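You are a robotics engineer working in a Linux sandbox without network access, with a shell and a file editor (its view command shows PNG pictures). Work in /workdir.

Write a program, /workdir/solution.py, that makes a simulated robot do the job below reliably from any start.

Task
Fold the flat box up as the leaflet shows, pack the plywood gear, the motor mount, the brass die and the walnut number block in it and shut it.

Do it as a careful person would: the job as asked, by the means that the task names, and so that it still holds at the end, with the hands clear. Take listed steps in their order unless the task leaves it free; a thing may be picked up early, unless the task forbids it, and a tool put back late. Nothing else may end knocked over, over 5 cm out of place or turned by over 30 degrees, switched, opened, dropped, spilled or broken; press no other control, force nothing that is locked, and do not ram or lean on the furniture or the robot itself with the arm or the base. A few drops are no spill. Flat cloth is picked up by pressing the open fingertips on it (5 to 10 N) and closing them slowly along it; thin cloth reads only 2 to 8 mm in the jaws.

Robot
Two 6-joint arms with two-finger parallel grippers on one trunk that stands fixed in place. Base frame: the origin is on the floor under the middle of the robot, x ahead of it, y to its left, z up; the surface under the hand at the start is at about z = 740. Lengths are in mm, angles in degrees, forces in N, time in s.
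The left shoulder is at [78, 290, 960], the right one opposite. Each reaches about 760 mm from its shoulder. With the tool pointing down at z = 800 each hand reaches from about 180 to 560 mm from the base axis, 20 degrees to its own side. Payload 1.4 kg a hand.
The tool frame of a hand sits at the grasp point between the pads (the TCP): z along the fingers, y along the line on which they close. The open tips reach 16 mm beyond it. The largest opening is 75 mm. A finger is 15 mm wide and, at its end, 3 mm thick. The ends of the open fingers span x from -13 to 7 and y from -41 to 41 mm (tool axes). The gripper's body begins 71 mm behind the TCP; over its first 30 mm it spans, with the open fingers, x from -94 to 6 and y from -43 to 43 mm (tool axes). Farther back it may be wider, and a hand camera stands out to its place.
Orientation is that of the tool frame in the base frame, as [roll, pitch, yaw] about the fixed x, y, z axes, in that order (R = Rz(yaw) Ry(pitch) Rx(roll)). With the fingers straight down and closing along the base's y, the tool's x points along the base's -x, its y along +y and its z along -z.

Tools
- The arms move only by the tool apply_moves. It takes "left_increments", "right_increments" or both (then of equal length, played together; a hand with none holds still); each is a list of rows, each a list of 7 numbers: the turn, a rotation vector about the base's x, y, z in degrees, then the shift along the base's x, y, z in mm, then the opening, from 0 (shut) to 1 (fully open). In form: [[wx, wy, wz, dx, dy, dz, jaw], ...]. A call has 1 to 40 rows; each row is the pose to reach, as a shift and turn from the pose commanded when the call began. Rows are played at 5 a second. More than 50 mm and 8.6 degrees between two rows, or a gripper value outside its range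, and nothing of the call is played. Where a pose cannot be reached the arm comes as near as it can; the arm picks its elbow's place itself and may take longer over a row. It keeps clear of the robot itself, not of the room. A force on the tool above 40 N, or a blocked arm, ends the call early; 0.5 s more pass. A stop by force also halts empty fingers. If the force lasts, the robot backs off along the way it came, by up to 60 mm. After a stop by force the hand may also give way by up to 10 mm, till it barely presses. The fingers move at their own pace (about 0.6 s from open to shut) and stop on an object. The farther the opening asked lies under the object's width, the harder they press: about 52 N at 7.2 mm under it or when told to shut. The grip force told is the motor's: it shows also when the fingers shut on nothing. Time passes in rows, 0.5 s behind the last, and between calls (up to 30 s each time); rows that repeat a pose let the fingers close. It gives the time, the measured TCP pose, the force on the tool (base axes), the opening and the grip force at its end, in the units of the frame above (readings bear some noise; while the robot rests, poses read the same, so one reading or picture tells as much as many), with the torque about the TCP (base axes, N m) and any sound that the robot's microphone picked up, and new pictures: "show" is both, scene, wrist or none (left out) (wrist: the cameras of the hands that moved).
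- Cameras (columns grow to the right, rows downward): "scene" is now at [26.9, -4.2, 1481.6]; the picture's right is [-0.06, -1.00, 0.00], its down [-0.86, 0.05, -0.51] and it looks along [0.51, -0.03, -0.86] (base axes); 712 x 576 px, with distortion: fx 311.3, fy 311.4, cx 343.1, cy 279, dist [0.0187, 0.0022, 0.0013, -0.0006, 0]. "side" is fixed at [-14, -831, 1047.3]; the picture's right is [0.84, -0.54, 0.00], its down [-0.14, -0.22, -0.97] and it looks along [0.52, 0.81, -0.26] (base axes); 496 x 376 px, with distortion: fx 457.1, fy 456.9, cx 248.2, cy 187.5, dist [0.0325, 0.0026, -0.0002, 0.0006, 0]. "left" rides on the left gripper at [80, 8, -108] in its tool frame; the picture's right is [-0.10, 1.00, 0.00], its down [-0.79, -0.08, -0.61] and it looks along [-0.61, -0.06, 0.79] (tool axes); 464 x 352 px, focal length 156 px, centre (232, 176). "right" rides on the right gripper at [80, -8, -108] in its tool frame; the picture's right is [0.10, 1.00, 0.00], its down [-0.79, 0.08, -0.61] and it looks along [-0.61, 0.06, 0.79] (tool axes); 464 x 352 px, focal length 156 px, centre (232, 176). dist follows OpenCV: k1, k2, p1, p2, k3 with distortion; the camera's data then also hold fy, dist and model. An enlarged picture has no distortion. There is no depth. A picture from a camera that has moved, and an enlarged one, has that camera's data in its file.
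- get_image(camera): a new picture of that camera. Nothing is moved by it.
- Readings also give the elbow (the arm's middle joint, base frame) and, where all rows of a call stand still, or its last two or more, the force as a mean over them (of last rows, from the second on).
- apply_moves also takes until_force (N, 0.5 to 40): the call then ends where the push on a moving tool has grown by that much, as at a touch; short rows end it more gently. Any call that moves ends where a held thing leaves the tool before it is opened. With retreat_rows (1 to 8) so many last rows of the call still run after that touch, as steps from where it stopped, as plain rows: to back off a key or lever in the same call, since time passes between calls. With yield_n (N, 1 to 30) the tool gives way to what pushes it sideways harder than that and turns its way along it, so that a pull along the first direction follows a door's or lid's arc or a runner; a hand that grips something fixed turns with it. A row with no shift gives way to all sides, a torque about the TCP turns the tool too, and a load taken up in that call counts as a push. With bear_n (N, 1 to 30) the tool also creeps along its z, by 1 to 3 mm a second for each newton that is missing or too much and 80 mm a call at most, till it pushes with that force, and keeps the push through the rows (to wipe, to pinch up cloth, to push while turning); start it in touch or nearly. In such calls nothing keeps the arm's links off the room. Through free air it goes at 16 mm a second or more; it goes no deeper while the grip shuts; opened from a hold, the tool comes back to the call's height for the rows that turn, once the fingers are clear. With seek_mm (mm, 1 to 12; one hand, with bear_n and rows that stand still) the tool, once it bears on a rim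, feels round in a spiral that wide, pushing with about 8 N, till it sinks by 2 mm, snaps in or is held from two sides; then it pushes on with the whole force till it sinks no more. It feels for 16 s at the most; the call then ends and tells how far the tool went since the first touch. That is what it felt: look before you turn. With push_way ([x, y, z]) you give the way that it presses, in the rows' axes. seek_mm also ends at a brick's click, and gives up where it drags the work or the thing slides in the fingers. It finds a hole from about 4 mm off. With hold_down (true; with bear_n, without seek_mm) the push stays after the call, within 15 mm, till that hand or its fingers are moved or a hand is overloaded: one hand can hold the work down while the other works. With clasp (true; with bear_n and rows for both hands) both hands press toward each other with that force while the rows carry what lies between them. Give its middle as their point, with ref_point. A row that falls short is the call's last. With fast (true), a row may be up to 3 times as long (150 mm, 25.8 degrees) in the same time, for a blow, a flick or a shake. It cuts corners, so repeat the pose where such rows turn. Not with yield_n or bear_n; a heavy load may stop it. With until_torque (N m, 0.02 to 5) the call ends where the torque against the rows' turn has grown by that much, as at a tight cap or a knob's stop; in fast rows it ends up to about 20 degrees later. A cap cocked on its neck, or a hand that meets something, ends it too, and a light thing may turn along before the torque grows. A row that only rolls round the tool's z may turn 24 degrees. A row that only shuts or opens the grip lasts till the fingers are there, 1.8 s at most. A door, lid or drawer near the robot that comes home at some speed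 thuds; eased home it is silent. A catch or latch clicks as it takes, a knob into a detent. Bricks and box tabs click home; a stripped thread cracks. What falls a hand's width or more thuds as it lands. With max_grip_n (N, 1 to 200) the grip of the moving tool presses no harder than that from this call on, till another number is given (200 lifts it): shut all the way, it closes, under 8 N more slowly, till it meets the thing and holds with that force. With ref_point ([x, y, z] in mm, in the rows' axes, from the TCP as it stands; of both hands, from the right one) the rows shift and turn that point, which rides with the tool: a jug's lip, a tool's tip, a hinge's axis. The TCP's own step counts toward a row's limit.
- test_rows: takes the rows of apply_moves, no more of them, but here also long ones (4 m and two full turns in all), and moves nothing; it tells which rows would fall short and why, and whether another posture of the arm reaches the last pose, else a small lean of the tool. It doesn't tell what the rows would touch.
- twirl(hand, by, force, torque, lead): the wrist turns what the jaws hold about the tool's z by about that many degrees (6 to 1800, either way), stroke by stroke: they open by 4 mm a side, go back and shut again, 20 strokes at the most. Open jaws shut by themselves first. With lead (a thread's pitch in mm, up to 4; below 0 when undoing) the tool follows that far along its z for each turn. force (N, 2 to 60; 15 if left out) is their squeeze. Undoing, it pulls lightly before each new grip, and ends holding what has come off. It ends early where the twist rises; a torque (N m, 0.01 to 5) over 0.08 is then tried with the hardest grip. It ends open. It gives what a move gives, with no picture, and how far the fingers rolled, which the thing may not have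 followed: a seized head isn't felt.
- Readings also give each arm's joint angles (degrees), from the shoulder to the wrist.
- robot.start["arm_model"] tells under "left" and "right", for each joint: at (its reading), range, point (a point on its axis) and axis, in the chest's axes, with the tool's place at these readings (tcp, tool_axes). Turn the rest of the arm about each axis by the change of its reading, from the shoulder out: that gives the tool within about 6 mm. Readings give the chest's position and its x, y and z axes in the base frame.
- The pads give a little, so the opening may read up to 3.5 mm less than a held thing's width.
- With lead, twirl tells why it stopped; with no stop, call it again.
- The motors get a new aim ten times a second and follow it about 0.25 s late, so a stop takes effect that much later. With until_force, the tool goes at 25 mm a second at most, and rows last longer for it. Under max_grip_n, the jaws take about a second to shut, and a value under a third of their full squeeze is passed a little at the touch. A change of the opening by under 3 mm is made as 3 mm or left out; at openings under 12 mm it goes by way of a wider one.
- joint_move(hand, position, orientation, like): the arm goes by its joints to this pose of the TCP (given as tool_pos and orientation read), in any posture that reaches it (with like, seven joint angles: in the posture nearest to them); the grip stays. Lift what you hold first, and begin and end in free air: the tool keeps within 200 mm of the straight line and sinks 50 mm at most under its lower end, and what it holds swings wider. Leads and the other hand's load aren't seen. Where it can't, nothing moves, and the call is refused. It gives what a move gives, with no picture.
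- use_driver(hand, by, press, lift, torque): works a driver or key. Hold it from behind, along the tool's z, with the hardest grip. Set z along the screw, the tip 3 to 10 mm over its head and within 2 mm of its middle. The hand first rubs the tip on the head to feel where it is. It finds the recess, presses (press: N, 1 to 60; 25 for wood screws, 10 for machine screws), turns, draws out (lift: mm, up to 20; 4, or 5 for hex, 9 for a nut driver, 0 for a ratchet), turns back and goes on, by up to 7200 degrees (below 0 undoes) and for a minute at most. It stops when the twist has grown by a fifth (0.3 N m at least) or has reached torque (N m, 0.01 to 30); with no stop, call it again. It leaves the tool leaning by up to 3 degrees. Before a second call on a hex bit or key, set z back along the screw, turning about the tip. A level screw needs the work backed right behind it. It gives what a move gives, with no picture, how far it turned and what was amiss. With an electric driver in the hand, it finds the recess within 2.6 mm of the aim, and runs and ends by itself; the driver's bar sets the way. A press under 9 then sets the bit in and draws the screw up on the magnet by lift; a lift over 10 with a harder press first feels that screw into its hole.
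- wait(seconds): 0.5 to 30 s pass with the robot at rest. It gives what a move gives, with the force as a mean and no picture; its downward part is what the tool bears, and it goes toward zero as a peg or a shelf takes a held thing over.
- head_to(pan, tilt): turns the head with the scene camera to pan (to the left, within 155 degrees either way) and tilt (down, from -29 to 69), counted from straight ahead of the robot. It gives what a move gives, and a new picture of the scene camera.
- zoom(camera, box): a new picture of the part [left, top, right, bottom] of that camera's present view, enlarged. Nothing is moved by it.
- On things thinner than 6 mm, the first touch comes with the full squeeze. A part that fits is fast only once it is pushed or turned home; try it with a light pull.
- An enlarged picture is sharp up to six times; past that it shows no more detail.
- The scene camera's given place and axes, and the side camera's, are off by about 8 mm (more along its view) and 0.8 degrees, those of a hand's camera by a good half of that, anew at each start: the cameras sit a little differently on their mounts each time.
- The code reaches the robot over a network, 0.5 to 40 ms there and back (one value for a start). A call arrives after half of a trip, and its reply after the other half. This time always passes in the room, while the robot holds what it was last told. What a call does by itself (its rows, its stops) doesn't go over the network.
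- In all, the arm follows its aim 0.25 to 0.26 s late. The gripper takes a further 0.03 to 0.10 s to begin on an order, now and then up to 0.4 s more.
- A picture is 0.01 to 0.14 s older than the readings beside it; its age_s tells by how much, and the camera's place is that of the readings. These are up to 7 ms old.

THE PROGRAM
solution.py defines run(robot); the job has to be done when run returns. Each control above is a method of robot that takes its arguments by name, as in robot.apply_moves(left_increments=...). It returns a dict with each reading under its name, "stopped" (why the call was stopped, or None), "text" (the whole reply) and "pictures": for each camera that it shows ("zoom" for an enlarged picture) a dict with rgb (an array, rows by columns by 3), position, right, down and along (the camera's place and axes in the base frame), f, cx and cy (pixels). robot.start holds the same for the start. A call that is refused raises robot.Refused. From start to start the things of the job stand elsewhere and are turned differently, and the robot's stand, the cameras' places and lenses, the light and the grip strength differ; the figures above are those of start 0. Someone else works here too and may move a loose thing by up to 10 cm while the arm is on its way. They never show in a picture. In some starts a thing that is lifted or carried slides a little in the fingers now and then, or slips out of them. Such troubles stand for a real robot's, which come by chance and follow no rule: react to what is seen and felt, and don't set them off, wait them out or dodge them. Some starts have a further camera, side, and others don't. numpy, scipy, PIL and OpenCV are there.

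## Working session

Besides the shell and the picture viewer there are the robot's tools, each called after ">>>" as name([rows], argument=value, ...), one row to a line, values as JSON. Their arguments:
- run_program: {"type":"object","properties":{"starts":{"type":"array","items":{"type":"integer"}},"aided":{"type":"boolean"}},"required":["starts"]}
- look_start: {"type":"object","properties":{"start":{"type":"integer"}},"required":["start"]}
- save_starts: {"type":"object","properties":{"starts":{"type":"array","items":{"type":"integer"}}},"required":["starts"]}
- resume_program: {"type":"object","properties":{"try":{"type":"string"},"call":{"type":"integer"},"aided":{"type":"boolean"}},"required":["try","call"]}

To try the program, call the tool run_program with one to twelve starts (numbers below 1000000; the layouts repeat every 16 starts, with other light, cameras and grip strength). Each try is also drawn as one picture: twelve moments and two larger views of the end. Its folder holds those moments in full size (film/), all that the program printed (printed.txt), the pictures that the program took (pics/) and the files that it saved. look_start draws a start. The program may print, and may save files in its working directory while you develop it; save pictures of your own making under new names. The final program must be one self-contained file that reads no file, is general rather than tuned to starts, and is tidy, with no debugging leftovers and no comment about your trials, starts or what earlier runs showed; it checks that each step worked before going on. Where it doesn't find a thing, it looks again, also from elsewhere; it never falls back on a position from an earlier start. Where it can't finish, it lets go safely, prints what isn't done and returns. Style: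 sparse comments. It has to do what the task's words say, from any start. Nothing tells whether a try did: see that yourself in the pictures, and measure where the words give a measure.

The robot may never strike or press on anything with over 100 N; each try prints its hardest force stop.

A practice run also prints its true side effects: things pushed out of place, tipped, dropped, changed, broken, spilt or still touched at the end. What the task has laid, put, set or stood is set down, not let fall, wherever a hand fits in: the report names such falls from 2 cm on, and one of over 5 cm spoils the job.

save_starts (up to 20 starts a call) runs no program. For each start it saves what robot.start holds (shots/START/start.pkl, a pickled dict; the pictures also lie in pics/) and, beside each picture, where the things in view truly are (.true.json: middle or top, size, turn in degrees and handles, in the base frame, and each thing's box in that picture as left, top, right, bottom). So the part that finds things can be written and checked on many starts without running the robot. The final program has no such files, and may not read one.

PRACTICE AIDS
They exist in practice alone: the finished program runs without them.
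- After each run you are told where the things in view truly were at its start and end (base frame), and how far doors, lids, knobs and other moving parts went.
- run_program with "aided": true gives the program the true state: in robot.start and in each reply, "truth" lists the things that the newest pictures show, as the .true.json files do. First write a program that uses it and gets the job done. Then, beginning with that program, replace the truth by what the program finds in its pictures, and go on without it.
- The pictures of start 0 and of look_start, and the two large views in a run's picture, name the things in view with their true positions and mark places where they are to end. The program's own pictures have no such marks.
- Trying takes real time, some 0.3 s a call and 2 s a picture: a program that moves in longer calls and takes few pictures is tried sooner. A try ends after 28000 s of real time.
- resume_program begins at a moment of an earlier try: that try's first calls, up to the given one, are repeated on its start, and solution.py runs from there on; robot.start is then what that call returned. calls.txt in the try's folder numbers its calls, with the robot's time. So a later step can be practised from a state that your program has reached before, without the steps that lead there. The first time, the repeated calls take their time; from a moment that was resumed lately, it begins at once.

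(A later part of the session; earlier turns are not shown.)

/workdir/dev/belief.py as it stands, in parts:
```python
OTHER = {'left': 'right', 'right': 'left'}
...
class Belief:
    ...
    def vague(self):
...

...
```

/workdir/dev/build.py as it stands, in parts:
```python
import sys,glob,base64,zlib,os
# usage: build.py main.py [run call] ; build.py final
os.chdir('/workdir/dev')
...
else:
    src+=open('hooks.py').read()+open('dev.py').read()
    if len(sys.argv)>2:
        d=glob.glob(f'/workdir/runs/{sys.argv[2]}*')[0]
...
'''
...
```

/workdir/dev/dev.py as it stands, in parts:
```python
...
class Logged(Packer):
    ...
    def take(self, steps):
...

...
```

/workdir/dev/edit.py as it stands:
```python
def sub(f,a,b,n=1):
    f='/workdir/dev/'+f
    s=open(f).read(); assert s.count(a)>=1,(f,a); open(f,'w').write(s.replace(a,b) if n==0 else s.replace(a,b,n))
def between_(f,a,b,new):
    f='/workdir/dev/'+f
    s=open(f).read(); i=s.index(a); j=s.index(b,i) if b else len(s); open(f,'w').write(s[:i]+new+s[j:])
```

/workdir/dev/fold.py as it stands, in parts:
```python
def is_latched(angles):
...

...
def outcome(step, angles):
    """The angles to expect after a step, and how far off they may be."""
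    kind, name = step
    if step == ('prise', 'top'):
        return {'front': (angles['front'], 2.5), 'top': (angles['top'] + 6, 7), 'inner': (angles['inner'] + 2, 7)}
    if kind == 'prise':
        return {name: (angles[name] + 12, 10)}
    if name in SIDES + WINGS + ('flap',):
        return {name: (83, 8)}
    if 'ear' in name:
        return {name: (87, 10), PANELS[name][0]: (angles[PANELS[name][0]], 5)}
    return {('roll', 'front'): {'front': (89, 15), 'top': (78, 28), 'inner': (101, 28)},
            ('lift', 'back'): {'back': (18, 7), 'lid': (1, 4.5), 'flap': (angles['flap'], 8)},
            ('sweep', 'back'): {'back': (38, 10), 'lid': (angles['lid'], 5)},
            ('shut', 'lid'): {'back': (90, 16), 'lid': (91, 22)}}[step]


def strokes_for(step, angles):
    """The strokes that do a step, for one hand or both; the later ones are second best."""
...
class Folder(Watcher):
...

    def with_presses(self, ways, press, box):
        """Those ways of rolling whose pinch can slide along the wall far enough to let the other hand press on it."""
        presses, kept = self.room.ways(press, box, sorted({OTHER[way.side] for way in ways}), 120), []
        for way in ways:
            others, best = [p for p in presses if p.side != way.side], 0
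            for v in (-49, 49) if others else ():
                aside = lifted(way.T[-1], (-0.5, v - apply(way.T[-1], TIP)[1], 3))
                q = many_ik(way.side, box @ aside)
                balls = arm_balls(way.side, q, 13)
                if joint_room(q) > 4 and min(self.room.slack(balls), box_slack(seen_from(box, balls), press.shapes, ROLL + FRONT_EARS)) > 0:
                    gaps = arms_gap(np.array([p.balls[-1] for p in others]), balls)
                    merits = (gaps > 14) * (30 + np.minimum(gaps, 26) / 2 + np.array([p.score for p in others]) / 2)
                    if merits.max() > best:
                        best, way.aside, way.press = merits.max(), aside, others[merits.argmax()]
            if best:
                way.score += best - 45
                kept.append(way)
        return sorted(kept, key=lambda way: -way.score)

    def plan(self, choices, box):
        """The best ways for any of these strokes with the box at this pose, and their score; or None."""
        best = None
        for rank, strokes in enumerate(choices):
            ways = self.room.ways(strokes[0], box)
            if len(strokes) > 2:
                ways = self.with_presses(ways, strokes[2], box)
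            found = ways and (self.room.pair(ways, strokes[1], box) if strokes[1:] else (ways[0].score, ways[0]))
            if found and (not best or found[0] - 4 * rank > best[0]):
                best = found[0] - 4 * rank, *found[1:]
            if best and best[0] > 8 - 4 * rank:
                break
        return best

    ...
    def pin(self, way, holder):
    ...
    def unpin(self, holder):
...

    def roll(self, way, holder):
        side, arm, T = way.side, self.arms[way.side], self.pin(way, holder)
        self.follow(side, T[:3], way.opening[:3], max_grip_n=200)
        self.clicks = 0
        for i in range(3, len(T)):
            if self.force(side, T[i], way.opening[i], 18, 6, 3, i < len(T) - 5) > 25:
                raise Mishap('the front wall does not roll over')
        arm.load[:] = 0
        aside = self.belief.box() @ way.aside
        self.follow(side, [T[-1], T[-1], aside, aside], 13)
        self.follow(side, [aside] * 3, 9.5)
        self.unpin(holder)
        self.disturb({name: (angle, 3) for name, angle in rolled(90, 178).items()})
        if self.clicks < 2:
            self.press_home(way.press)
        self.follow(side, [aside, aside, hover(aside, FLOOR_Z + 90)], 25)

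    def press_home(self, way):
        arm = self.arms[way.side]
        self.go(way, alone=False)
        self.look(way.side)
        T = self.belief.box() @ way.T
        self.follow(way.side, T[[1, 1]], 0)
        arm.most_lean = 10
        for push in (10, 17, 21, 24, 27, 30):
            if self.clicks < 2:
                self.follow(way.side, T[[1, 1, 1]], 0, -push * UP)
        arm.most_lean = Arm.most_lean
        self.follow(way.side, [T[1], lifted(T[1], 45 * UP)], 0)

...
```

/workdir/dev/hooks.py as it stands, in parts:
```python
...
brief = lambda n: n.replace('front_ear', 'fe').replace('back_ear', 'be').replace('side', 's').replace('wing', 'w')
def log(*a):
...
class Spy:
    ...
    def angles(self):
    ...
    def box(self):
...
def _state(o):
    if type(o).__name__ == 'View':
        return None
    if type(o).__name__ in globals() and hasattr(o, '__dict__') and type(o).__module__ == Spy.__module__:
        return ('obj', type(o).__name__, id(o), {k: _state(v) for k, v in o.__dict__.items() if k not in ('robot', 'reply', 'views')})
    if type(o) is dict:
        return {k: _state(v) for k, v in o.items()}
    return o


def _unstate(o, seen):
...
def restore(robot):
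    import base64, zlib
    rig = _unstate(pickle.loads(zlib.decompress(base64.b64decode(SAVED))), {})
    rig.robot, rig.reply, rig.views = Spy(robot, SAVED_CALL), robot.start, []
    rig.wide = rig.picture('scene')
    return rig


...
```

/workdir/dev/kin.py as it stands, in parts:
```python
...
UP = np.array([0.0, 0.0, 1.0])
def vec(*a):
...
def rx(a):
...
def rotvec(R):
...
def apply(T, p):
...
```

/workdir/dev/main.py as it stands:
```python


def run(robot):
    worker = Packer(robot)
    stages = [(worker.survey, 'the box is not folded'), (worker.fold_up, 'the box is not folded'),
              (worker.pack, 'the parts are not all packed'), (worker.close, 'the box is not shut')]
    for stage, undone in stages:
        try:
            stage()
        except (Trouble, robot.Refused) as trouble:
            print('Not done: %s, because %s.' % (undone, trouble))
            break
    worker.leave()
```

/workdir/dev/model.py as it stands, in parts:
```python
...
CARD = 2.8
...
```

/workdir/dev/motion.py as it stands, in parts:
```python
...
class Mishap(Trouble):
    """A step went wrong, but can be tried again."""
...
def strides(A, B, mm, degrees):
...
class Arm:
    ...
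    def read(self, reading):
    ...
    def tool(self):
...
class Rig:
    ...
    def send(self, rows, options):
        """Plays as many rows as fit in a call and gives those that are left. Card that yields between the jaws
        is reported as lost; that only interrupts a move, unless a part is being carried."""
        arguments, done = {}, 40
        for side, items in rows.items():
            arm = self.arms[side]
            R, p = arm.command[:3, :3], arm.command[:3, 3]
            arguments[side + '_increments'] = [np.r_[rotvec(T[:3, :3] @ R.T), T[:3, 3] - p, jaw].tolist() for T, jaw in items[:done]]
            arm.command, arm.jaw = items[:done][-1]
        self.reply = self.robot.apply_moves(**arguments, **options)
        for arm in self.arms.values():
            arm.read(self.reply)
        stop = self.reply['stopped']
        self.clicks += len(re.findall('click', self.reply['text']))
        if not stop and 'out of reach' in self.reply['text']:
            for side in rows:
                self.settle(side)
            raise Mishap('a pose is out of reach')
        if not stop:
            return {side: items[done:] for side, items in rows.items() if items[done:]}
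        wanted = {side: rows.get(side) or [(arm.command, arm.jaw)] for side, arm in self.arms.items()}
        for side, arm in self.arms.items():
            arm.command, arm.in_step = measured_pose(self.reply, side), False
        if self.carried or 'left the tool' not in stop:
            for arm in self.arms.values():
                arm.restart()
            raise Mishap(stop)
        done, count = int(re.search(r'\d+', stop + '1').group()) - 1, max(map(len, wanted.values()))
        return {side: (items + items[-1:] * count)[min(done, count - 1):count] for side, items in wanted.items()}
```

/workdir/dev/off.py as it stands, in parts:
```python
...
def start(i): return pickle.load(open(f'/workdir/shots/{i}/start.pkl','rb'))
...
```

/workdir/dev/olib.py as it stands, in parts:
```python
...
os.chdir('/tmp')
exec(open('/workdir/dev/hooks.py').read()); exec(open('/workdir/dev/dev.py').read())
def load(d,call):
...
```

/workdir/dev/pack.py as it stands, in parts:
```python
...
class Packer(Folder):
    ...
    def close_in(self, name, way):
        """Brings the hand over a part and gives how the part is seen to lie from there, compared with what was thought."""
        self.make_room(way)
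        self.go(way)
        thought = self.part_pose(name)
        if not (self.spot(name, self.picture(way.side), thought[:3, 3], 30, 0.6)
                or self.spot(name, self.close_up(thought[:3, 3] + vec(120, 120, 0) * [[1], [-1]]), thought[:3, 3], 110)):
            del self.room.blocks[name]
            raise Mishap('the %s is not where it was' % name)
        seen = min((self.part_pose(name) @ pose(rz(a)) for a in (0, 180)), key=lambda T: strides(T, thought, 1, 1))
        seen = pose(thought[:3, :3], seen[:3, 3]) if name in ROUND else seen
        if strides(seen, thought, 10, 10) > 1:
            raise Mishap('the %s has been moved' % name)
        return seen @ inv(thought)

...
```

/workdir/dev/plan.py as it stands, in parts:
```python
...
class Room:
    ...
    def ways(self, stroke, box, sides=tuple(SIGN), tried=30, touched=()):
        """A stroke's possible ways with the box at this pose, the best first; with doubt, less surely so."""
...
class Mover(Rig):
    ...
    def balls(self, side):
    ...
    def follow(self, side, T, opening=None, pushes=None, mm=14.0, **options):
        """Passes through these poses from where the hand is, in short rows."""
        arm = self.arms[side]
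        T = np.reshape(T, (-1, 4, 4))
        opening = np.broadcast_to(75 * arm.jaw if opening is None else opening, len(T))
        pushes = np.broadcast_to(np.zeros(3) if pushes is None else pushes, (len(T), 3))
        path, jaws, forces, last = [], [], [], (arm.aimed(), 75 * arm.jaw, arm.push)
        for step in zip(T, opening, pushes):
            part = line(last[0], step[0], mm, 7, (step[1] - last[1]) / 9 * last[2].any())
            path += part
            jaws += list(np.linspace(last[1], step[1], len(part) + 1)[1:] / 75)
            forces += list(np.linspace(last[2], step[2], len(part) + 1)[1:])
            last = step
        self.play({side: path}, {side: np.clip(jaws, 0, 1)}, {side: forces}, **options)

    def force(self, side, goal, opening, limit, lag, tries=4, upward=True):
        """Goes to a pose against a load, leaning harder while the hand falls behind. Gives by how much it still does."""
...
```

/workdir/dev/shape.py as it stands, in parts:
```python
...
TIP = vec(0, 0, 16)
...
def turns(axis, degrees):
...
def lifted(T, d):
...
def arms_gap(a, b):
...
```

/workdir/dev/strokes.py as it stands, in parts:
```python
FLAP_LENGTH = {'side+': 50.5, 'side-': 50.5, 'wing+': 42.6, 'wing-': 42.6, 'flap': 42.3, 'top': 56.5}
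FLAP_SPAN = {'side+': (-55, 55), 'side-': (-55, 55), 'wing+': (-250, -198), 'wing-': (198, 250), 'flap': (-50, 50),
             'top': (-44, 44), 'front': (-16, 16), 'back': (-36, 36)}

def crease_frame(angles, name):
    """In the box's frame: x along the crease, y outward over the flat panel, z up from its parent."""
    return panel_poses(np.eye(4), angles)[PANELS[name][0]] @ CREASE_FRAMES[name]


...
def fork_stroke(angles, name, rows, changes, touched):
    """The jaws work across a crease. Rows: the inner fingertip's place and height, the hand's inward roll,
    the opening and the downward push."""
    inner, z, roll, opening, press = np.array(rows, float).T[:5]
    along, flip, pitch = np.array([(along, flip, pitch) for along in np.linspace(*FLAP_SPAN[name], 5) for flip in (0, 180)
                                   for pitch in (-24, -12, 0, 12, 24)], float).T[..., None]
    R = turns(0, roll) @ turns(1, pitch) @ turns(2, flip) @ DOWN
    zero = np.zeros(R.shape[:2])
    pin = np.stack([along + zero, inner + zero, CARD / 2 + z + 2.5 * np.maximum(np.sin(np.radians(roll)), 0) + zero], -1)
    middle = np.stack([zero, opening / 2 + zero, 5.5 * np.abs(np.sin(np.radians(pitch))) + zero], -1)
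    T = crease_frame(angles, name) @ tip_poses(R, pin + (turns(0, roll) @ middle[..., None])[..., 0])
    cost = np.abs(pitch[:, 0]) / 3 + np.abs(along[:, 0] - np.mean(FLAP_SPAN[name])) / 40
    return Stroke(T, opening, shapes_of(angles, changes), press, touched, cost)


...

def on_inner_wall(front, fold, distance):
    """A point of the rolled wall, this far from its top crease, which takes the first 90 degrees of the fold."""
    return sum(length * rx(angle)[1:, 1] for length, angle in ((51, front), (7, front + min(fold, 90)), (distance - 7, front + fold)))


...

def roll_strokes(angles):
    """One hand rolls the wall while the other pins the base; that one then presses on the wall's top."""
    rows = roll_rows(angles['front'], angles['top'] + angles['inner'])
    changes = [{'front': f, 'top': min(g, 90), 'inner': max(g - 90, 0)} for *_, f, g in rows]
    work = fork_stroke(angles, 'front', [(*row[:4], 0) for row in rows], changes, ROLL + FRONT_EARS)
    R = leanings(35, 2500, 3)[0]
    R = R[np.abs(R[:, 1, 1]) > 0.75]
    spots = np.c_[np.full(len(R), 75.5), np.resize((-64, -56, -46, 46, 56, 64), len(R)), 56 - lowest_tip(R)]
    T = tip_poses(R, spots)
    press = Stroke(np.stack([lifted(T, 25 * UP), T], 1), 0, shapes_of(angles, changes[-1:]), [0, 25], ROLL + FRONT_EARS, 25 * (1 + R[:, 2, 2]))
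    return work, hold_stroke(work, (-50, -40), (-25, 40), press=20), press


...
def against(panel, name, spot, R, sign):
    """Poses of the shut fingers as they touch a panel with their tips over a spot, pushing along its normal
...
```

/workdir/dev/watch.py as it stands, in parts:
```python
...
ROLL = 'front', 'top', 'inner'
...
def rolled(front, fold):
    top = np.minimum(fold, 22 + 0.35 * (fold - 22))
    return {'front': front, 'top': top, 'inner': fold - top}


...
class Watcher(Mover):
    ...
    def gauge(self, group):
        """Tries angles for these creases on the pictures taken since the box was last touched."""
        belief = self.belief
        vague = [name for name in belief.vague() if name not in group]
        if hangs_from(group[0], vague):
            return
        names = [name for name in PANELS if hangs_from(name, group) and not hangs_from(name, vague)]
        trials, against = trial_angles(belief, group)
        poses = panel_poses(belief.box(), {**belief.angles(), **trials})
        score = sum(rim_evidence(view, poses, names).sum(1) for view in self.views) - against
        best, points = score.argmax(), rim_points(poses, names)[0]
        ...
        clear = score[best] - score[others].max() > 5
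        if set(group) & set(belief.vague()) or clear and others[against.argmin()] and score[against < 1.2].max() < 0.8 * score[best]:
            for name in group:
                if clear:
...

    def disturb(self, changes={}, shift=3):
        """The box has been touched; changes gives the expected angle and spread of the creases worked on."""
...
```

```bash
cd /workdir/dev; cat > ed1.py <<'EOF'
from edit import *
between_('strokes.py',"FLAP_SPAN =","def crease_frame",'''FLAP_SPOTS = {name: np.linspace(middle - half, middle + half, 5) for name, middle, half in (
    ('side+', 0, 55), ('side-', 0, 55), ('wing+', -224, 26), ('wing-', 224, 26), ('flap', 0, 50), ('top', 0, 44), ('back', 0, 36))}
FLAP_SPOTS['front'] = vec(-56, -49, -42, 42, 49, 56)


''')
sub('strokes.py',"np.linspace(*FLAP_SPAN[name], 5)","FLAP_SPOTS[name]")
sub('strokes.py',"np.mean(FLAP_SPAN[name])","FLAP_SPOTS[name].mean()")
between_('strokes.py',"def on_inner_wall","def roll_strokes",'''def behind_wall(front, fold, distance):
    """A fingertip behind the rolled wall, this far along it from its foot, with the other finger backing the front wall.
    Gives that fingertip's place and height, the hand's roll, the opening, the front wall's angle and the fold."""
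    slopes = front + vec(0, rolled(front, fold)['top'], fold)
    lengths = np.clip(distance - vec(0, 51, 58), 0, (51, 7, 99))
    slope = slopes[lengths > 0][-1]
    y, z = lengths @ turns(0, slopes)[:, 1:, 1] - np.interp(slope, (90, 130), (4, 1.4)) * rx(slope)[1:, 2]
    roll = np.clip(-np.degrees(np.arctan2(z - 43, 1.4 - y)), -50, 2) if distance > 51 else -50
    opening = max((1.4 - y) / np.cos(np.radians(roll)), min(z - 43, 35) / 0.77) * (distance > 51)
    return y, z - CARD / 2, roll, opening, front, fold


def roll_rows(front, fold):
    """The shut fingers wedge in under the raised edge and lift the front wall. One then climbs over its top
    and folds the rest over the ears, the jaws pinch the two walls, and they open wide to leave them."""
    edge, least = max(behind_wall(front, fold, 107)[0], 55), max(fold, 40)
    rows = [(edge + y, z, -50, 0, front, fold) for y, z in ((30, 75), (12, 22), (5, 3))]
    rows += [(y, z, -50, 0, max(front, angle), least) for y, z, angle in ((min(edge, 80), 3, 0), (63, 3, 4), (52, 6, 14))]
    rows += [(*behind_wall(angle, least, 40)[:4], max(front, angle), least) for angle in (26, 42, 58, 74, 90)]
    rows += [behind_wall(90, least, distance) for distance in (50, 60, 73, 86)]
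    rows += [behind_wall(90, angle, np.interp(angle, (130, 180), (88, 93))) for angle in (56, 72, 88, 104, 120, 135, 150, 165, 180) if angle > min(least, 140)]
    y, z, roll, opening = rows[-1][:4]
    return rows + [(y + (opening - 75) / 2, height, roll, 75, 90, 180) for height in (z + 3, 72)]


''')
sub('strokes.py',"""    changes = [{'front': f, 'top': min(g, 90), 'inner': max(g - 90, 0)} for *_, f, g in rows]
""","""    changes = [rolled(*row[4:]) for row in rows]
""")
sub('strokes.py',"np.resize((-64, -56, -46, 46, 56, 64), len(R))","np.resize((-68, -62, -54, 54, 62, 68), len(R))")
sub('watch.py',"""    top = np.minimum(fold, 22 + 0.35 * (fold - 22))
    return {'front': front, 'top': top, 'inner': fold - top}""","""    return {'front': front, 'top': 0.42 * fold, 'inner': 0.58 * fold}""")
sub('watch.py',"""        if set(group) & set(belief.vague()) or clear and others[against.argmin()] and score[against < 1.2].max() < 0.8 * score[best]:
""","""        bar = 0.8 * score[best] if np.linalg.norm(points[best] - points[against.argmin()], axis=-1).max() < 30 else 0
        if set(group) & set(belief.vague()) or clear and others[against.argmin()] and score[against < 1.2].max() < bar:
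""")
sub('fold.py',"""{'front': (angles['front'], 2.5), 'top': (angles['top'] + 6, 7), 'inner': (angles['inner'] + 2, 7)}""","""{'front': (angles['front'], 2.5), 'top': (angles['top'] + 3, 7), 'inner': (angles['inner'] + 4, 7)}""")
between_('fold.py',"    def with_presses","    def plan",'''    def with_presses(self, ways, press, box):
        """Those ways of rolling whose pinch leaves room for the other hand to press on the wall."""
        presses, kept = self.room.ways(press, box, sorted({OTHER[way.side] for way in ways}), 120), []
        for way in ways:
            if others := [p for p in presses if p.side != way.side]:
                gaps = arms_gap(np.array([p.balls[-1] for p in others]), way.balls[-3])
                merits = (gaps > 16) * (30 + np.minimum(gaps, 30) / 2 + np.array([p.score for p in others]) / 2)
                way.score, way.press = way.score + merits.max() - 45, others[merits.argmax()]
                kept += [way] * bool(merits.max())
        return sorted(kept, key=lambda way: -way.score)

''')
between_('fold.py',"    def roll(self","    def press_home",'''    def roll(self, way, holder):
        side, arm, T = way.side, self.arms[way.side], self.pin(way, holder)
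        self.follow(side, T[:3], 0, max_grip_n=200)
        self.clicks = 0
        try:
            for i in range(3, len(T) - 2):
                if self.force(side, T[i], way.opening[i], 18, 6, 3, i < len(T) - 7) > 25:
                    raise Mishap('the front wall does not roll over')
            arm.load[:] = 0
            self.follow(side, [T[-3]] * 3, 9.5)
            self.unpin(holder)
            if self.clicks < 2:
                self.disturb({name: (angle, 3) for name, angle in rolled(90, 178).items()}, 6)
                self.press_home(way.press)
        finally:
            arm.load[:] = 0
            self.follow(side, [lifted(arm.tool(), 3 * UP)] * 5, 75 * (arm.jaw > 0))
        self.follow(side, T[-1])
        if self.clicks < 2:
            raise Mishap('the tabs have not clicked in')

''')
sub('fold.py',"{('roll', 'front'): {'front': (89, 15), 'top': (78, 28), 'inner': (101, 28)},","{('roll', 'front'): {'front': (89, 24), 'top': (78, 32), 'inner': (101, 32)},")
sub('pack.py',"if strides(seen, thought, 10, 10) > 1:","if strides(seen, thought, 18, 14) > 1:")
sub('motion.py',"np.r_[rotvec(T[:3, :3] @ R.T), T[:3, 3] - p, jaw]","np.r_[rotvec(T[:3, :3] @ R.T), T[:3, 3] - p, np.clip(jaw, 0, 1)]")
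sub('plan.py',"{side: np.clip(jaws, 0, 1)}","{side: jaws}")
# multi-state dev builds
between_('build.py',"    if len(sys.argv)>2:","    src+='\\n\\n'+open","""    src+='\\nSAVES=[]\\n'
    for run,call in zip(sys.argv[2::2],sys.argv[3::2]):
        d=glob.glob(f'/workdir/runs/{run}*')[0]
        src+=f"SAVES.append(({int(call)},{base64.b64encode(zlib.compress(open(f'{d}/state_{call}.pkl','rb').read()))!r}))\\n"
""")
between_('hooks.py',"    rig = _unstate(pickle","    rig.robot,","""    rigs = [(_unstate(pickle.loads(zlib.decompress(base64.b64decode(s))), {}), c) for c, s in SAVES]
    rig, SAVED_CALL = min(rigs, key=lambda r: sum(np.abs(a.q - np.delete(robot.start[s + '_joint angles'], 2)).sum() for s, a in r[0].arms.items()))
""")
EOF
python3 ed1.py; cat > t3.py <<'EOF'
from olib import *
for f,g in ((0,22),(52,105)):
    print(np.round(roll_rows(f,g)).astype(int).tolist())
for d,c in (('065_start20',314),('065_start21',244),('065_start22',265),('065_start24',212),('065_start18',275),('065_start30',292)):
    w=load(d,c); t=time.time(); S=strokes_for(('roll','front'),w.belief.angles()); f=w.plan(S,w.belief.box())
    print(d,w.belief['box'].round(),len(S[0][0].T),f and (round(f[0]),f[1].side,apply(f[1].T[-3],TIP).round(),f[1].T[-3][:3,2],apply(f[1].press.T[-1],TIP).round(),f[1].press.T[-1][:3,2],arms_gap(f[1].press.balls[-1],f[1].balls[-3]).round()),round(time.time()-t,1))
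EOF
python3 t3.py
```

```text
[[135, 75, -50, 0, 0, 22], [117, 22, -50, 0, 0, 22], [110, 3, -50, 0, 0, 22], [80, 3, -50, 0, 0, 40], [63, 3, -50, 0, 4, 40], [52, 6, -50, 0, 14, 40], [38, 13, -50, 0, 26, 40], [32, 22, -50, 0, 42, 40], [25, 30, -50, 0, 58, 40], [15, 36, -50, 0, 74, 40], [4, 39, -50, 0, 90, 40], [4, 49, -50, 0, 90, 40], [-2, 59, -50, 22, 90, 40], [-11, 69, -50, 35, 90, 40], [-19, 79, -50, 45, 90, 40], [-27, 74, -49, 43, 90, 56], [-32, 66, -37, 41, 90, 72], [-34, 58, -24, 39, 90, 88], [-34, 49, -11, 36, 90, 104], [-32, 40, 2, 33, 90, 120], [-28, 33, 2, 30, 90, 135], [-23, 26, 2, 25, 90, 150], [-17, 20, 2, 18, 90, 165], [-8, 16, 2, 10, 90, 180], [-41, 19, 2, 75, 90, 180], [-41, 72, 2, 75, 90, 180]]
[[85, 75, -50, 0, 52, 105], [67, 22, -50, 0, 52, 105], [60, 3, -50, 0, 52, 105], [55, 3, -50, 0, 52, 105], [63, 3, -50, 0, 52, 105], [52, 6, -50, 0, 52, 105], [38, 13, -50, 0, 52, 105], [32, 22, -50, 0, 52, 105], [25, 30, -50, 0, 58, 105], [15, 36, -50, 0, 74, 105], [4, 39, -50, 0, 90, 105], [4, 49, -50, 0, 90, 105], [-7, 55, -50, 18, 90, 105], [-20, 52, -26, 24, 90, 105], [-32, 49, -12, 34, 90, 105], [-32, 40, 2, 33, 90, 120], [-28, 33, 2, 30, 90, 135], [-23, 26, 2, 25, 90, 150], [-17, 20, 2, 18, 90, 165], [-8, 16, 2, 10, 90, 180], [-41, 19, 2, 75, 90, 180], [-41, 72, 2, 75, 90, 180]]
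065_start20 [ 389. -142.   93.] 37 (8, 'left', array([78., 49., 19.]), array([ 0. , -0.2, -1. ]), array([ 76., -62.,  58.]), array([ 0.3,  0.3, -0.9]), np.float64(17.0)) 1.5
065_start21 [374. -13.  81.] 38 (9, 'left', array([78., 56., 19.]), array([ 0. , -0.2, -1. ]), array([ 76., -62.,  58.]), array([ 0.3,  0.3, -0.9]), np.float64(32.0)) 0.9
065_start22 [397. -41.  73.] 37 (14, 'left', array([78., 56., 20.]), array([ 0. , -0.4, -0.9]), array([ 76., -54.,  57.]), array([ 0.2,  0.2, -1. ]), np.float64(35.0)) 1.0
065_start24 [375. -68.  81.] 36 (10, 'left', array([78., 49., 20.]), array([ 0. , -0.4, -0.9]), array([ 76., -62.,  57.]), array([ 0.1,  0.1, -1. ]), np.float64(32.0)) 0.9
065_start18 [359. -52.  74.] 37 (11, 'left', array([78., 42., 20.]), array([ 0. , -0.4, -0.9]), array([ 76., -54.,  59.]), array([ 0.4,  0.3, -0.9]), np.float64(32.0)) 0.9
065_start30 [400. -74.  76.] 37 (17, 'left', array([78., 56., 20.]), array([ 0. , -0.4, -0.9]), array([ 76., -68.,  57.]), array([ 0.2,  0.1, -1. ]), np.float64(36.0)) 0.9
```

```bash
cd /workdir/dev; cat >> dev.py <<'EOF'


def watch_rows(w, names=ROLL):
    force = w.force

    def spy(side, goal, *a, **k):
        call = w.robot.calls
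        behind = force(side, goal, *a, **k)
        w.robot.get_image(camera='scene')
        t, r = w.robot.angles(), w.reply
        log('      [%s n%d b%.0f F%.0f]' % ('/'.join('%.0f' % t.get(n, -99) for n in names), w.robot.calls - call - 1, behind, np.linalg.norm(r[side + '_contact_force'])))
        return behind
    w.force = spy
EOF
cat > e4.py <<'EOF'
def run(robot):
    w = restore(robot)
    watch_rows(w)
    for k in range(2):
        if not is_latched(w.belief.angles()):
            w.take([('roll', 'front')])
    log('end', {brief(n): round(a) for n, a in w.robot.angles().items()})
EOF
python3 build.py e4.py 065_start20 314 065_start21 244 065_start22 265 065_start24 212 065_start18 275 065_start30 292 065_start24 280
```

```text
(no output)
```

>>> resume_program(try="065_start21", call=244, aided=true)

```text
start 21: the program ran to its end; ended at 688 s after 1 calls; force stops 1, the hardest at 40 N; side effects: none; picture: runs/066_start21/film.png
truly, at the start (base frame, mm): flat box middle [392.0, -136.0, 741.0], turned 124.0 degrees; plywood gear middle [508.0, 93.0, 749.0], turned 35.0 degrees; flat box inside top [390.0, -137.0, 743.0], turned 124.0 degrees; motor mount middle [684.0, 187.0, 748.0], turned 57.0 degrees; brass die middle [739.0, 56.0, 748.0], turned -24.0 degrees; walnut number block middle [600.0, 122.0, 749.0], turned 131.0 degrees; flat box back wall middle [302.0, -195.0, 741.0], turned to -0.0 degrees (shut 90.0, open 0.0); flat box left side middle [454.0, -229.0, 741.0], turned to 0.0 degrees (shut 90.0, open 0.0); flat box right side middle [329.0, -43.0, 741.0], turned to 0.0 degrees (shut 90.0, open 0.0); flat box left back ear middle [365.0, -288.0, 741.0], turned to 0.0 degrees (shut 90.0, open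 0.0); flat box right back ear middle [241.0, -102.0, 741.0], turned to 0.0 degrees (shut 90.0, open 0.0); flat box front wall middle [481.0, -76.0, 741.0], turned to -0.0 degrees (shut 90.0, open 0.0); flat box right front ear middle [419.0, 17.0, 741.0], turned to -0.0 degrees (shut 90.0, open 0.0); flat box lid middle [218.0, -252.0, 741.0], turned to 0.0 degrees (shut 90.0, open 0.0); flat box wall top middle [505.0, -60.0, 741.0], turned to -0.0 degrees (shut 90.0, open 0.0); flat box left front ear middle [543.0, -170.0, 741.0], turned to -0.0 degrees (shut 90.0, open 0.0)
truly, at the end (base frame, mm): flat box middle [376.0, -6.0, 742.0], turned 172.0 degrees; plywood gear middle [274.0, -469.0, 749.0], turned 51.0 degrees; flat box inside top [376.0, -7.0, 743.0], turned 172.0 degrees; motor mount middle [659.0, 203.0, 748.0], turned 56.0 degrees; brass die middle [739.0, 56.0, 748.0], turned -24.0 degrees; walnut number block middle [600.0, 122.0, 749.0], turned 131.0 degrees; flat box left back ear middle [426.0, -97.0, 770.0], turned to 77.8 degrees (shut 90.0, open 0.0); flat box left side middle [465.0, -18.0, 767.0], turned to 83.9 degrees (shut 90.0, open 0.0); flat box back wall middle [362.0, -112.0, 742.0], turned to -0.0 degrees (shut 90.0, open 0.0); flat box left front ear middle [447.0, 65.0, 770.0], turned to 86.7 degrees (shut 90.0, open 0.0); flat box right back ear middle [305.0, -77.0, 770.0], turned to 85.8 degrees (shut 90.0, open 0.0); flat box left lid wing middle [448.0, -230.0, 742.0], turned to 0.2 degrees (shut 90.0, open 0.0); flat box right side middle [288.0, 7.0, 767.0], turned to 83.4 degrees (shut 90.0, open 0.0); flat box lid middle [348.0, -213.0, 741.0], turned to 0.0 degrees (shut 90.0, open 0.0); flat box front wall middle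 [391.0, 101.0, 742.0], turned to 0.2 degrees (shut 90.0, open 0.0); flat box right front ear middle [328.0, 82.0, 770.0], turned to 85.5 degrees (shut 90.0, open 0.0)
truly, parts that move: flat box back wall turns from 90 (shut) to 0 (open) degrees: -0 at the start, -0.3 to 0.2 on the way, -0 at the end; flat box left side turns from 90 (shut) to 0 (open) degrees: 0 at the start, 0 to 141.1 on the way, 83.9 at the end; flat box right side turns from 90 (shut) to 0 (open) degrees: 0 at the start, 0 to 140.8 on the way, 83.4 at the end; flat box left back ear turns from 90 (shut) to 0 (open) degrees: 0 at the start, -10.4 to 134.8 on the way, 77.8 at the end; flat box right back ear turns from 90 (shut) to 0 (open) degrees: 0 at the start, -9.7 to 147.8 on the way, 85.8 at the end; flat box front wall turns from 90 (shut) to 0 (open) degrees: -0 at the start, -0.6 to 0.4 on the way, 0.2 at the end; flat box right front ear turns from 90 (shut) to 0 (open) degrees: -0 at the start, -9.5 to 146.9 on the way, 85.5 at the end; flat box lid turns from 90 (shut) to 0 (open) degrees: 0 at the start, -0.2 to 0.1 on the way, 0 at the end
exception
```

>>> resume_program(try="065_start24", call=212, aided=true)

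```text
start 24: the program ran to its end; ended at 625 s after 1 calls; force stops 0; side effects: none; picture: runs/067_start24/film.png
truly, at the start (base frame, mm): flat box middle [261.0, 62.0, 741.0], turned -172.0 degrees; plywood gear middle [343.0, 376.0, 749.0], turned -27.0 degrees; flat box inside top [262.0, 61.0, 743.0], turned -172.0 degrees; motor mount middle [551.0, 526.0, 748.0], turned 84.0 degrees; brass die middle [356.0, 568.0, 748.0], turned -124.0 degrees; walnut number block middle [534.0, 392.0, 749.0], turned -13.0 degrees; flat box back wall middle [276.0, -44.0, 741.0], turned to -0.0 degrees (shut 90.0, open 0.0); flat box left side middle [372.0, 77.0, 741.0], turned to 0.0 degrees (shut 90.0, open 0.0); flat box right side middle [150.0, 47.0, 741.0], turned to -0.0 degrees (shut 90.0, open 0.0); flat box inner wall middle [239.0, 225.0, 741.0], turned to -0.0 degrees (shut 90.0, open 0.0); flat box left back ear middle [387.0, -28.0, 741.0], turned to 0.0 degrees (shut 90.0, open 0.0); flat box right back ear middle [165.0, -59.0, 741.0], turned to 0.0 degrees (shut 90.0, open 0.0); flat box front wall middle [247.0, 169.0, 741.0], turned to -0.0 degrees (shut 90.0, open 0.0); flat box wall top middle [243.0, 197.0, 741.0], turned to -0.0 degrees (shut 90.0, open 0.0); flat box left front ear middle [358.0, 184.0, 741.0], turned to -0.0 degrees (shut 90.0, open 0.0); flat box lid middle [290.0, -145.0, 741.0], turned to 0.0 degrees (shut 90.0, open 0.0)
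truly, at the end (base frame, mm): flat box middle [381.0, -69.0, 742.0], turned 171.0 degrees; plywood gear middle [343.0, 376.0, 749.0], turned -27.0 degrees; flat box inside top [381.0, -71.0, 743.0], turned 171.0 degrees; motor mount middle [551.0, 526.0, 748.0], turned 84.0 degrees; brass die middle [356.0, 568.0, 748.0], turned -124.0 degrees; walnut number block middle [534.0, 392.0, 749.0], turned -13.0 degrees; flat box right side middle [291.0, -55.0, 767.0], turned to 80.6 degrees (shut 90.0, open 0.0); flat box right front ear middle [332.0, 20.0, 771.0], turned to 85.2 degrees (shut 90.0, open 0.0); flat box right back ear middle [307.0, -139.0, 771.0], turned to 84.8 degrees (shut 90.0, open 0.0); flat box front wall middle [397.0, 37.0, 742.0], turned to 0.0 degrees (shut 90.0, open 0.0); flat box back wall middle [365.0, -175.0, 742.0], turned to -0.0 degrees (shut 90.0, open 0.0); flat box left front ear middle [454.0, 2.0, 771.0], turned to 84.4 degrees (shut 90.0, open 0.0); flat box left back ear middle [430.0, -158.0, 771.0], turned to 85.4 degrees (shut 90.0, open 0.0); flat box wall top middle [402.0, 66.0, 742.0], turned to 4.6 degrees (shut 90.0, open 0.0); flat box left side middle [470.0, -82.0, 767.0], turned to 82.4 degrees (shut 90.0, open 0.0); flat box inner wall middle [406.0, 92.0, 752.0], turned to 19.3 degrees (shut 90.0, open 0.0)
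truly, parts that move: flat box back wall turns from 90 (shut) to 0 (open) degrees: -0 at the start, -0.1 to 0.3 on the way, -0 at the end; flat box left side turns from 90 (shut) to 0 (open) degrees: 0 at the start, 0 to 139 on the way, 82.4 at the end; flat box right side turns from 90 (shut) to 0 (open) degrees: -0 at the start, -0 to 135.8 on the way, 80.6 at the end; flat box inner wall turns from 90 (shut) to 0 (open) degrees: -0 at the start, -0.1 to 44.5 on the way, 19.3 at the end; flat box left back ear turns from 90 (shut) to 0 (open) degrees: 0 at the start, -6.6 to 146.9 on the way, 85.4 at the end; flat box right back ear turns from 90 (shut) to 0 (open) degrees: 0 at the start, -2.6 to 146.4 on the way, 84.8 at the end; flat box front wall turns from 90 (shut) to 0 (open) degrees: -0 at the start, -0.2 to 0.9 on the way, 0 at the end; flat box wall top turns from 90 (shut) to 0 (open) degrees: -0 at the start, -0.1 to 16.4 on the way, 4.6 at the end
exception
```

```bash
cd /workdir/dev; ls ../runs | tail -3; for d in $(ls ../runs | tail -2); do python3 lg.py $d; done
```

```text
065_start30
066_start21
067_start24

Traceback most recent call last : File "solution.py", line 2600, in run try: _run(robot) ~~~~^^^^^^^ File "solution.py", line 2595, in run w.take([('roll', 'front')]) ~~~~~~^^^^^^^^^^^^^^^^^^^^^ File "solution.py", line 2500, in take save(self) ~~~~^^^^^^ File "solution.py", line 2397, in save pickle.dump(_state(rig), open(f'state_{rig.robot.calls}.pkl', 'wb')) ~~~~~~~~~~~^^^^^^^^^^^^^^^^^^^^^^^^^^^^^^^^^^^^^^^^^^^^^^^^^^^^^^^^^ AttributeError: Can't get local object 'watch_rows.<locals>.spy'  

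Traceback most recent call last : File "solution.py", line 2600, in run try: _run(robot) ~~~~^^^^^^^ File "solution.py", line 2595, in run w.take([('roll', 'front')]) ~~~~~~^^^^^^^^^^^^^^^^^^^^^ File "solution.py", line 2500, in take save(self) ~~~~^^^^^^ File "solution.py", line 2397, in save pickle.dump(_state(rig), open(f'state_{rig.robot.calls}.pkl', 'wb')) ~~~~~~~~~~~^^^^^^^^^^^^^^^^^^^^^^^^^^^^^^^^^^^^^^^^^^^^^^^^^^^^^^^^^ AttributeError: Can't get local object 'watch_rows.<locals>.spy'  
```

```bash
cd /workdir/dev; sed -i "s/if k not in ('robot', 'reply', 'views')/if k not in ('robot', 'reply', 'views') and not callable(v)/" hooks.py; python3 build.py e4.py 065_start20 314 065_start21 244 065_start22 265 065_start24 212 065_start18 275 065_start30 292 065_start24 280
```

```text
(no output)
```

>>> resume_program(try="065_start24", call=212, aided=true)

```text
start 24: the program ran to its end; ended at 778 s after 152 calls; force stops 0; side effects: none; picture: runs/068_start24/film.png
truly, at the start (base frame, mm): flat box middle [261.0, 62.0, 741.0], turned -172.0 degrees; plywood gear middle [343.0, 376.0, 749.0], turned -27.0 degrees; flat box inside top [262.0, 61.0, 743.0], turned -172.0 degrees; motor mount middle [551.0, 526.0, 748.0], turned 84.0 degrees; brass die middle [356.0, 568.0, 748.0], turned -124.0 degrees; walnut number block middle [534.0, 392.0, 749.0], turned -13.0 degrees; flat box back wall middle [276.0, -44.0, 741.0], turned to -0.0 degrees (shut 90.0, open 0.0); flat box left side middle [372.0, 77.0, 741.0], turned to 0.0 degrees (shut 90.0, open 0.0); flat box right side middle [150.0, 47.0, 741.0], turned to -0.0 degrees (shut 90.0, open 0.0); flat box inner wall middle [239.0, 225.0, 741.0], turned to -0.0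 degrees (shut 90.0, open 0.0); flat box left back ear middle [387.0, -28.0, 741.0], turned to 0.0 degrees (shut 90.0, open 0.0); flat box right back ear middle [165.0, -59.0, 741.0], turned to 0.0 degrees (shut 90.0, open 0.0); flat box front wall middle [247.0, 169.0, 741.0], turned to -0.0 degrees (shut 90.0, open 0.0); flat box wall top middle [243.0, 197.0, 741.0], turned to -0.0 degrees (shut 90.0, open 0.0); flat box left front ear middle [358.0, 184.0, 741.0], turned to -0.0 degrees (shut 90.0, open 0.0); flat box lid middle [290.0, -145.0, 741.0], turned to 0.0 degrees (shut 90.0, open 0.0)
truly, at the end (base frame, mm): flat box middle [380.0, -84.0, 742.0], turned 174.0 degrees; plywood gear middle [343.0, 376.0, 749.0], turned -27.0 degrees; flat box inside top [380.0, -86.0, 743.0], turned 174.0 degrees; motor mount middle [551.0, 526.0, 748.0], turned 84.0 degrees; brass die middle [356.0, 568.0, 748.0], turned -124.0 degrees; walnut number block middle [534.0, 392.0, 749.0], turned -13.0 degrees; flat box inner wall middle [391.0, 7.0, 804.0], turned to 61.8 degrees (shut 90.0, open 0.0); flat box right front ear middle [328.0, 3.0, 771.0], turned to 85.4 degrees (shut 90.0, open 0.0); flat box wall top middle [393.0, 27.0, 786.0], turned to 27.6 degrees (shut 90.0, open 0.0); flat box front wall middle [391.0, 12.0, 762.0], turned to 54.0 degrees (shut 90.0, open 0.0); flat box left front ear middle [450.0, -11.0, 771.0], turned to 84.6 degrees (shut 90.0, open 0.0); flat box right side middle [290.0, -74.0, 767.0], turned to 80.6 degrees (shut 90.0, open 0.0); flat box left side middle [469.0, -95.0, 767.0], turned to 82.6 degrees (shut 90.0, open 0.0); flat box right back ear middle [309.0, -158.0, 771.0], turned to 84.5 degrees (shut 90.0, open 0.0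); flat box left back ear middle [432.0, -171.0, 770.0], turned to 85.2 degrees (shut 90.0, open 0.0); flat box back wall middle [368.0, -191.0, 741.0], turned to -0.0 degrees (shut 90.0, open 0.0)
truly, parts that move: flat box back wall turns from 90 (shut) to 0 (open) degrees: -0 at the start, -0.4 to 0.3 on the way, -0 at the end; flat box left side turns from 90 (shut) to 0 (open) degrees: 0 at the start, 0 to 85.9 on the way, 82.6 at the end; flat box right side turns from 90 (shut) to 0 (open) degrees: -0 at the start, -0 to 85.9 on the way, 80.6 at the end; flat box inner wall turns from 90 (shut) to 0 (open) degrees: -0 at the start, -0 to 104.7 on the way, 61.8 at the end; flat box left back ear turns from 90 (shut) to 0 (open) degrees: 0 at the start, 0 to 85.4 on the way, 85.2 at the end; flat box right back ear turns from 90 (shut) to 0 (open) degrees: 0 at the start, 0 to 84.8 on the way, 84.5 at the end; flat box front wall turns from 90 (shut) to 0 (open) degrees: -0 at the start, -0 to 94 on the way, 54 at the end; flat box wall top turns from 90 (shut) to 0 (open) degrees: -0 at the start, -0 to 51.1 on the way, 27.6 at the end
```

>>> resume_program(try="065_start21", call=244, aided=true)

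```text
start 21: the program ran to its end; ended at 880 s after 161 calls; force stops 0; side effects: none; picture: runs/069_start21/film.png
truly, at the start (base frame, mm): flat box middle [392.0, -136.0, 741.0], turned 124.0 degrees; plywood gear middle [508.0, 93.0, 749.0], turned 35.0 degrees; flat box inside top [390.0, -137.0, 743.0], turned 124.0 degrees; motor mount middle [684.0, 187.0, 748.0], turned 57.0 degrees; brass die middle [739.0, 56.0, 748.0], turned -24.0 degrees; walnut number block middle [600.0, 122.0, 749.0], turned 131.0 degrees; flat box back wall middle [302.0, -195.0, 741.0], turned to -0.0 degrees (shut 90.0, open 0.0); flat box left side middle [454.0, -229.0, 741.0], turned to 0.0 degrees (shut 90.0, open 0.0); flat box right side middle [329.0, -43.0, 741.0], turned to 0.0 degrees (shut 90.0, open 0.0); flat box left back ear middle [365.0, -288.0, 741.0], turned to 0.0 degrees (shut 90.0, open 0.0); flat box right back ear middle [241.0, -102.0, 741.0], turned to 0.0 degrees (shut 90.0, open 0.0); flat box front wall middle [481.0, -76.0, 741.0], turned to -0.0 degrees (shut 90.0, open 0.0); flat box right front ear middle [419.0, 17.0, 741.0], turned to -0.0 degrees (shut 90.0, open 0.0); flat box lid middle [218.0, -252.0, 741.0], turned to 0.0 degrees (shut 90.0, open 0.0); flat box wall top middle [505.0, -60.0, 741.0], turned to -0.0 degrees (shut 90.0, open 0.0); flat box left front ear middle [543.0, -170.0, 741.0], turned to -0.0 degrees (shut 90.0, open 0.0)
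truly, at the end (base frame, mm): flat box middle [370.0, -13.0, 741.0], turned 172.0 degrees; plywood gear middle [274.0, -469.0, 749.0], turned 51.0 degrees; flat box inside top [370.0, -15.0, 743.0], turned 172.0 degrees; motor mount middle [659.0, 203.0, 748.0], turned 56.0 degrees; brass die middle [739.0, 56.0, 748.0], turned -24.0 degrees; walnut number block middle [600.0, 122.0, 749.0], turned 131.0 degrees; flat box wall top middle [381.0, 64.0, 793.0], turned to 76.7 degrees (shut 90.0, open 0.0); flat box inner wall middle [381.0, 61.0, 769.0], turned to 102.3 degrees (shut 90.0, open 0.0); flat box front wall middle [382.0, 68.0, 767.0], turned to 89.6 degrees (shut 90.0, open 0.0); flat box left front ear middle [439.0, 56.0, 768.0], turned to 89.6 degrees (shut 90.0, open 0.0); flat box right front ear middle [324.0, 73.0, 768.0], turned to 89.6 degrees (shut 90.0, open 0.0); flat box left side middle [456.0, -26.0, 767.0], turned to 88.7 degrees (shut 90.0, open 0.0); flat box right side middle [284.0, -1.0, 767.0], turned to 88.7 degrees (shut 90.0, open 0.0); flat box left back ear middle [417.0, -105.0, 768.0], turned to 77.6 degrees (shut 90.0, open 0.0); flat box right back ear middle [301.0, -84.0, 768.0], turned to 85.6 degrees (shut 90.0, open 0.0); flat box back wall middle [355.0, -119.0, 742.0], turned to 0.1 degrees (shut 90.0, open 0.0)
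truly, parts that move: flat box back wall turns from 90 (shut) to 0 (open) degrees: -0 at the start, -0 to 0.3 on the way, 0.1 at the end; flat box left side turns from 90 (shut) to 0 (open) degrees: 0 at the start, 0 to 89.4 on the way, 88.7 at the end; flat box right side turns from 90 (shut) to 0 (open) degrees: 0 at the start, 0 to 90.3 on the way, 88.7 at the end; flat box left back ear turns from 90 (shut) to 0 (open) degrees: 0 at the start, 0 to 77.8 on the way, 77.6 at the end; flat box right back ear turns from 90 (shut) to 0 (open) degrees: 0 at the start, 0 to 85.8 on the way, 85.6 at the end; flat box front wall turns from 90 (shut) to 0 (open) degrees: -0 at the start, -0 to 90.5 on the way, 89.6 at the end; flat box right front ear turns from 90 (shut) to 0 (open) degrees: -0 at the start, -0 to 99.7 on the way, 89.6 at the end; flat box lid turns from 90 (shut) to 0 (open) degrees: 0 at the start, -0.2 to 0 on the way, -0.2 at the end
```

```bash
cd /workdir/dev; sed -i 's/cut -c1-330//; s/out.append(re.sub(. +., ., l)\[:200\])/X/' lg.py; for d in $(ls ../runs | tail -2); do python3 lg.py $d; done
```

```text
214 t625 s213 roll front L 3 10 [3/8/24 n1 b4 F3] [5/12/33 n1 b4 F4] [9/14/37 n1 b5 F5] [14/15/35 n3 b12 F14] [50/6/21 n3 b12 F2] [48/6/21 n1 b4 F4] [59/6/21 n1 b5 F6] [80/6/21 n1 b2 F5] [85/6/20 n1 b6 F4] [86/7/21 n3 b11 F2] [89/8/22 n1 b5 F3] [90/8/24 n1 b3 F4] [91/12/30 n1 b4 F4] [93/18/39 n1 b3 F4] [94/26/45 n1 b5 F7] [94/38/46 n3 b7 F11] [94/38/49 n3 b13 F22] [93/38/52 n3 b16 F30] [93/39/52 n3 b21 F34] [93/48/42 n3 b27 F37] MISHAP the front wall does not roll over ['roll'] m281 g1 front 54/54 top 22/24 inner 30/28
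286 t695 s285 roll front L 7 13 [54/24/28 n1 b2 F1] [54/24/28 n1 b1 F2] [54/24/28 n1 b2 F4] [54/24/28 n1 b2 F2] [54/24/28 n1 b3 F3] [54/24/28 n1 b3 F3] [67/24/28 n2 b5 F3] [84/24/28 n1 b4 F4] [88/24/28 n1 b1 F2] [90/24/28 n1 b1 F3] [88/25/28 n1 b3 F3] [88/25/29 n1 b1 F4] [90/25/29 n1 b1 F3] [91/32/34 n1 b2 F3] [92/38/39 n1 b4 F5] [92/38/48 n3 b7 F9] [92/36/59 n3 b11 F19] [92/37/61 n3 b15 F29] [91/27/82 n3 b16 F31] [91/32/87 n3 b20 F33] [91/34/102 n3 b24 F37] MISHAP the tabs have not clicked in ['roll'] m362 g0 front 52/54 top 53/28! inner 76/62! be+ 87/84
end { s+ : 81 fe+ : 85 be+ : 84 front : 54 back : 0 fe- : 85 be- : 85 top : 28 s- : 83 inner : 62 lid : 0} 

246 t688 s245 roll front L 3 9 [0/23/15 n1 b2 F3] [3/28/19 n1 b2 F3] [4/33/20 n3 b7 F5] [8/34/17 n3 b10 F13] [25/34/16 n3 b6 F17] [46/24/16 n3 b20 F2] [50/24/16 n3 b11 F6] [72/24/16 n3 b5 F6] [70/24/16 n3 b14 F3] [74/24/16 n3 b4 F3] [74/27/17 n1 b3 F3] [74/29/18 n1 b5 F2] [77/35/22 n3 b7 F3] [75/44/28 n3 b7 F2] [75/58/32 n3 b5 F3] [77/68/35 n3 b4 F8] [80/74/38 n1 b5 F9] [83/57/76 n2 b5 F14] [89/76/94 n1 b3 F8] [89/76/94 n3 b7 F9] [90/72/108 n3 b6 F10] >> 331 heard: click, click >> 333 L hand : row 1 (row 1: the arm would meet the other arm; short by 14.0 mm and 2.0 degrees) MISHAP a pose is out of reach ['roll'] settle for ('front', 'top', 'inner') m336 g3 front 87/90? top 35/79!? inner 48/100!? s+ 87/89 s- 90/89
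346 t794 s345 roll front L 3 7 [90/79/100 n1 b1 F2] [90/79/100 n1 b1 F3] [90/79/100 n1 b3 F2] [90/79/100 n1 b1 F2] [90/79/100 n1 b2 F3] [90/79/100 n1 b1 F3] [90/79/100 n1 b0 F3] [90/79/100 n1 b1 F3] [90/79/100 n1 b2 F1] [90/79/100 n1 b1 F2] [90/79/100 n1 b2 F1] [90/78/101 n1 b2 F3] [90/78/101 n1 b1 F4] [90/78/101 n1 b1 F3] [90/78/101 n1 b1 F3] [90/78/101 n1 b1 F2] [90/78/101 n1 b2 F2] [90/78/101 n1 b3 F1] [90/78/103 n1 b3 F7] >> 395 R hand : row 27 (row 27: the arm would meet the other arm; short by 26.0 mm and 8.0 degrees) MISHAP a pose is out of reach ['roll', 'press_home', 'go'] m399 g1 front 89/90 top 41/77! inner 57/102! s+ 89/89 fe- 85/90!
end { be- : 78 s- : 89 back : 0 fe- : 90 be+ : 86 w- : 0 s+ : 89 lid : 0 front : 90 fe+ : 90 inner : 102 top : 77} 
```

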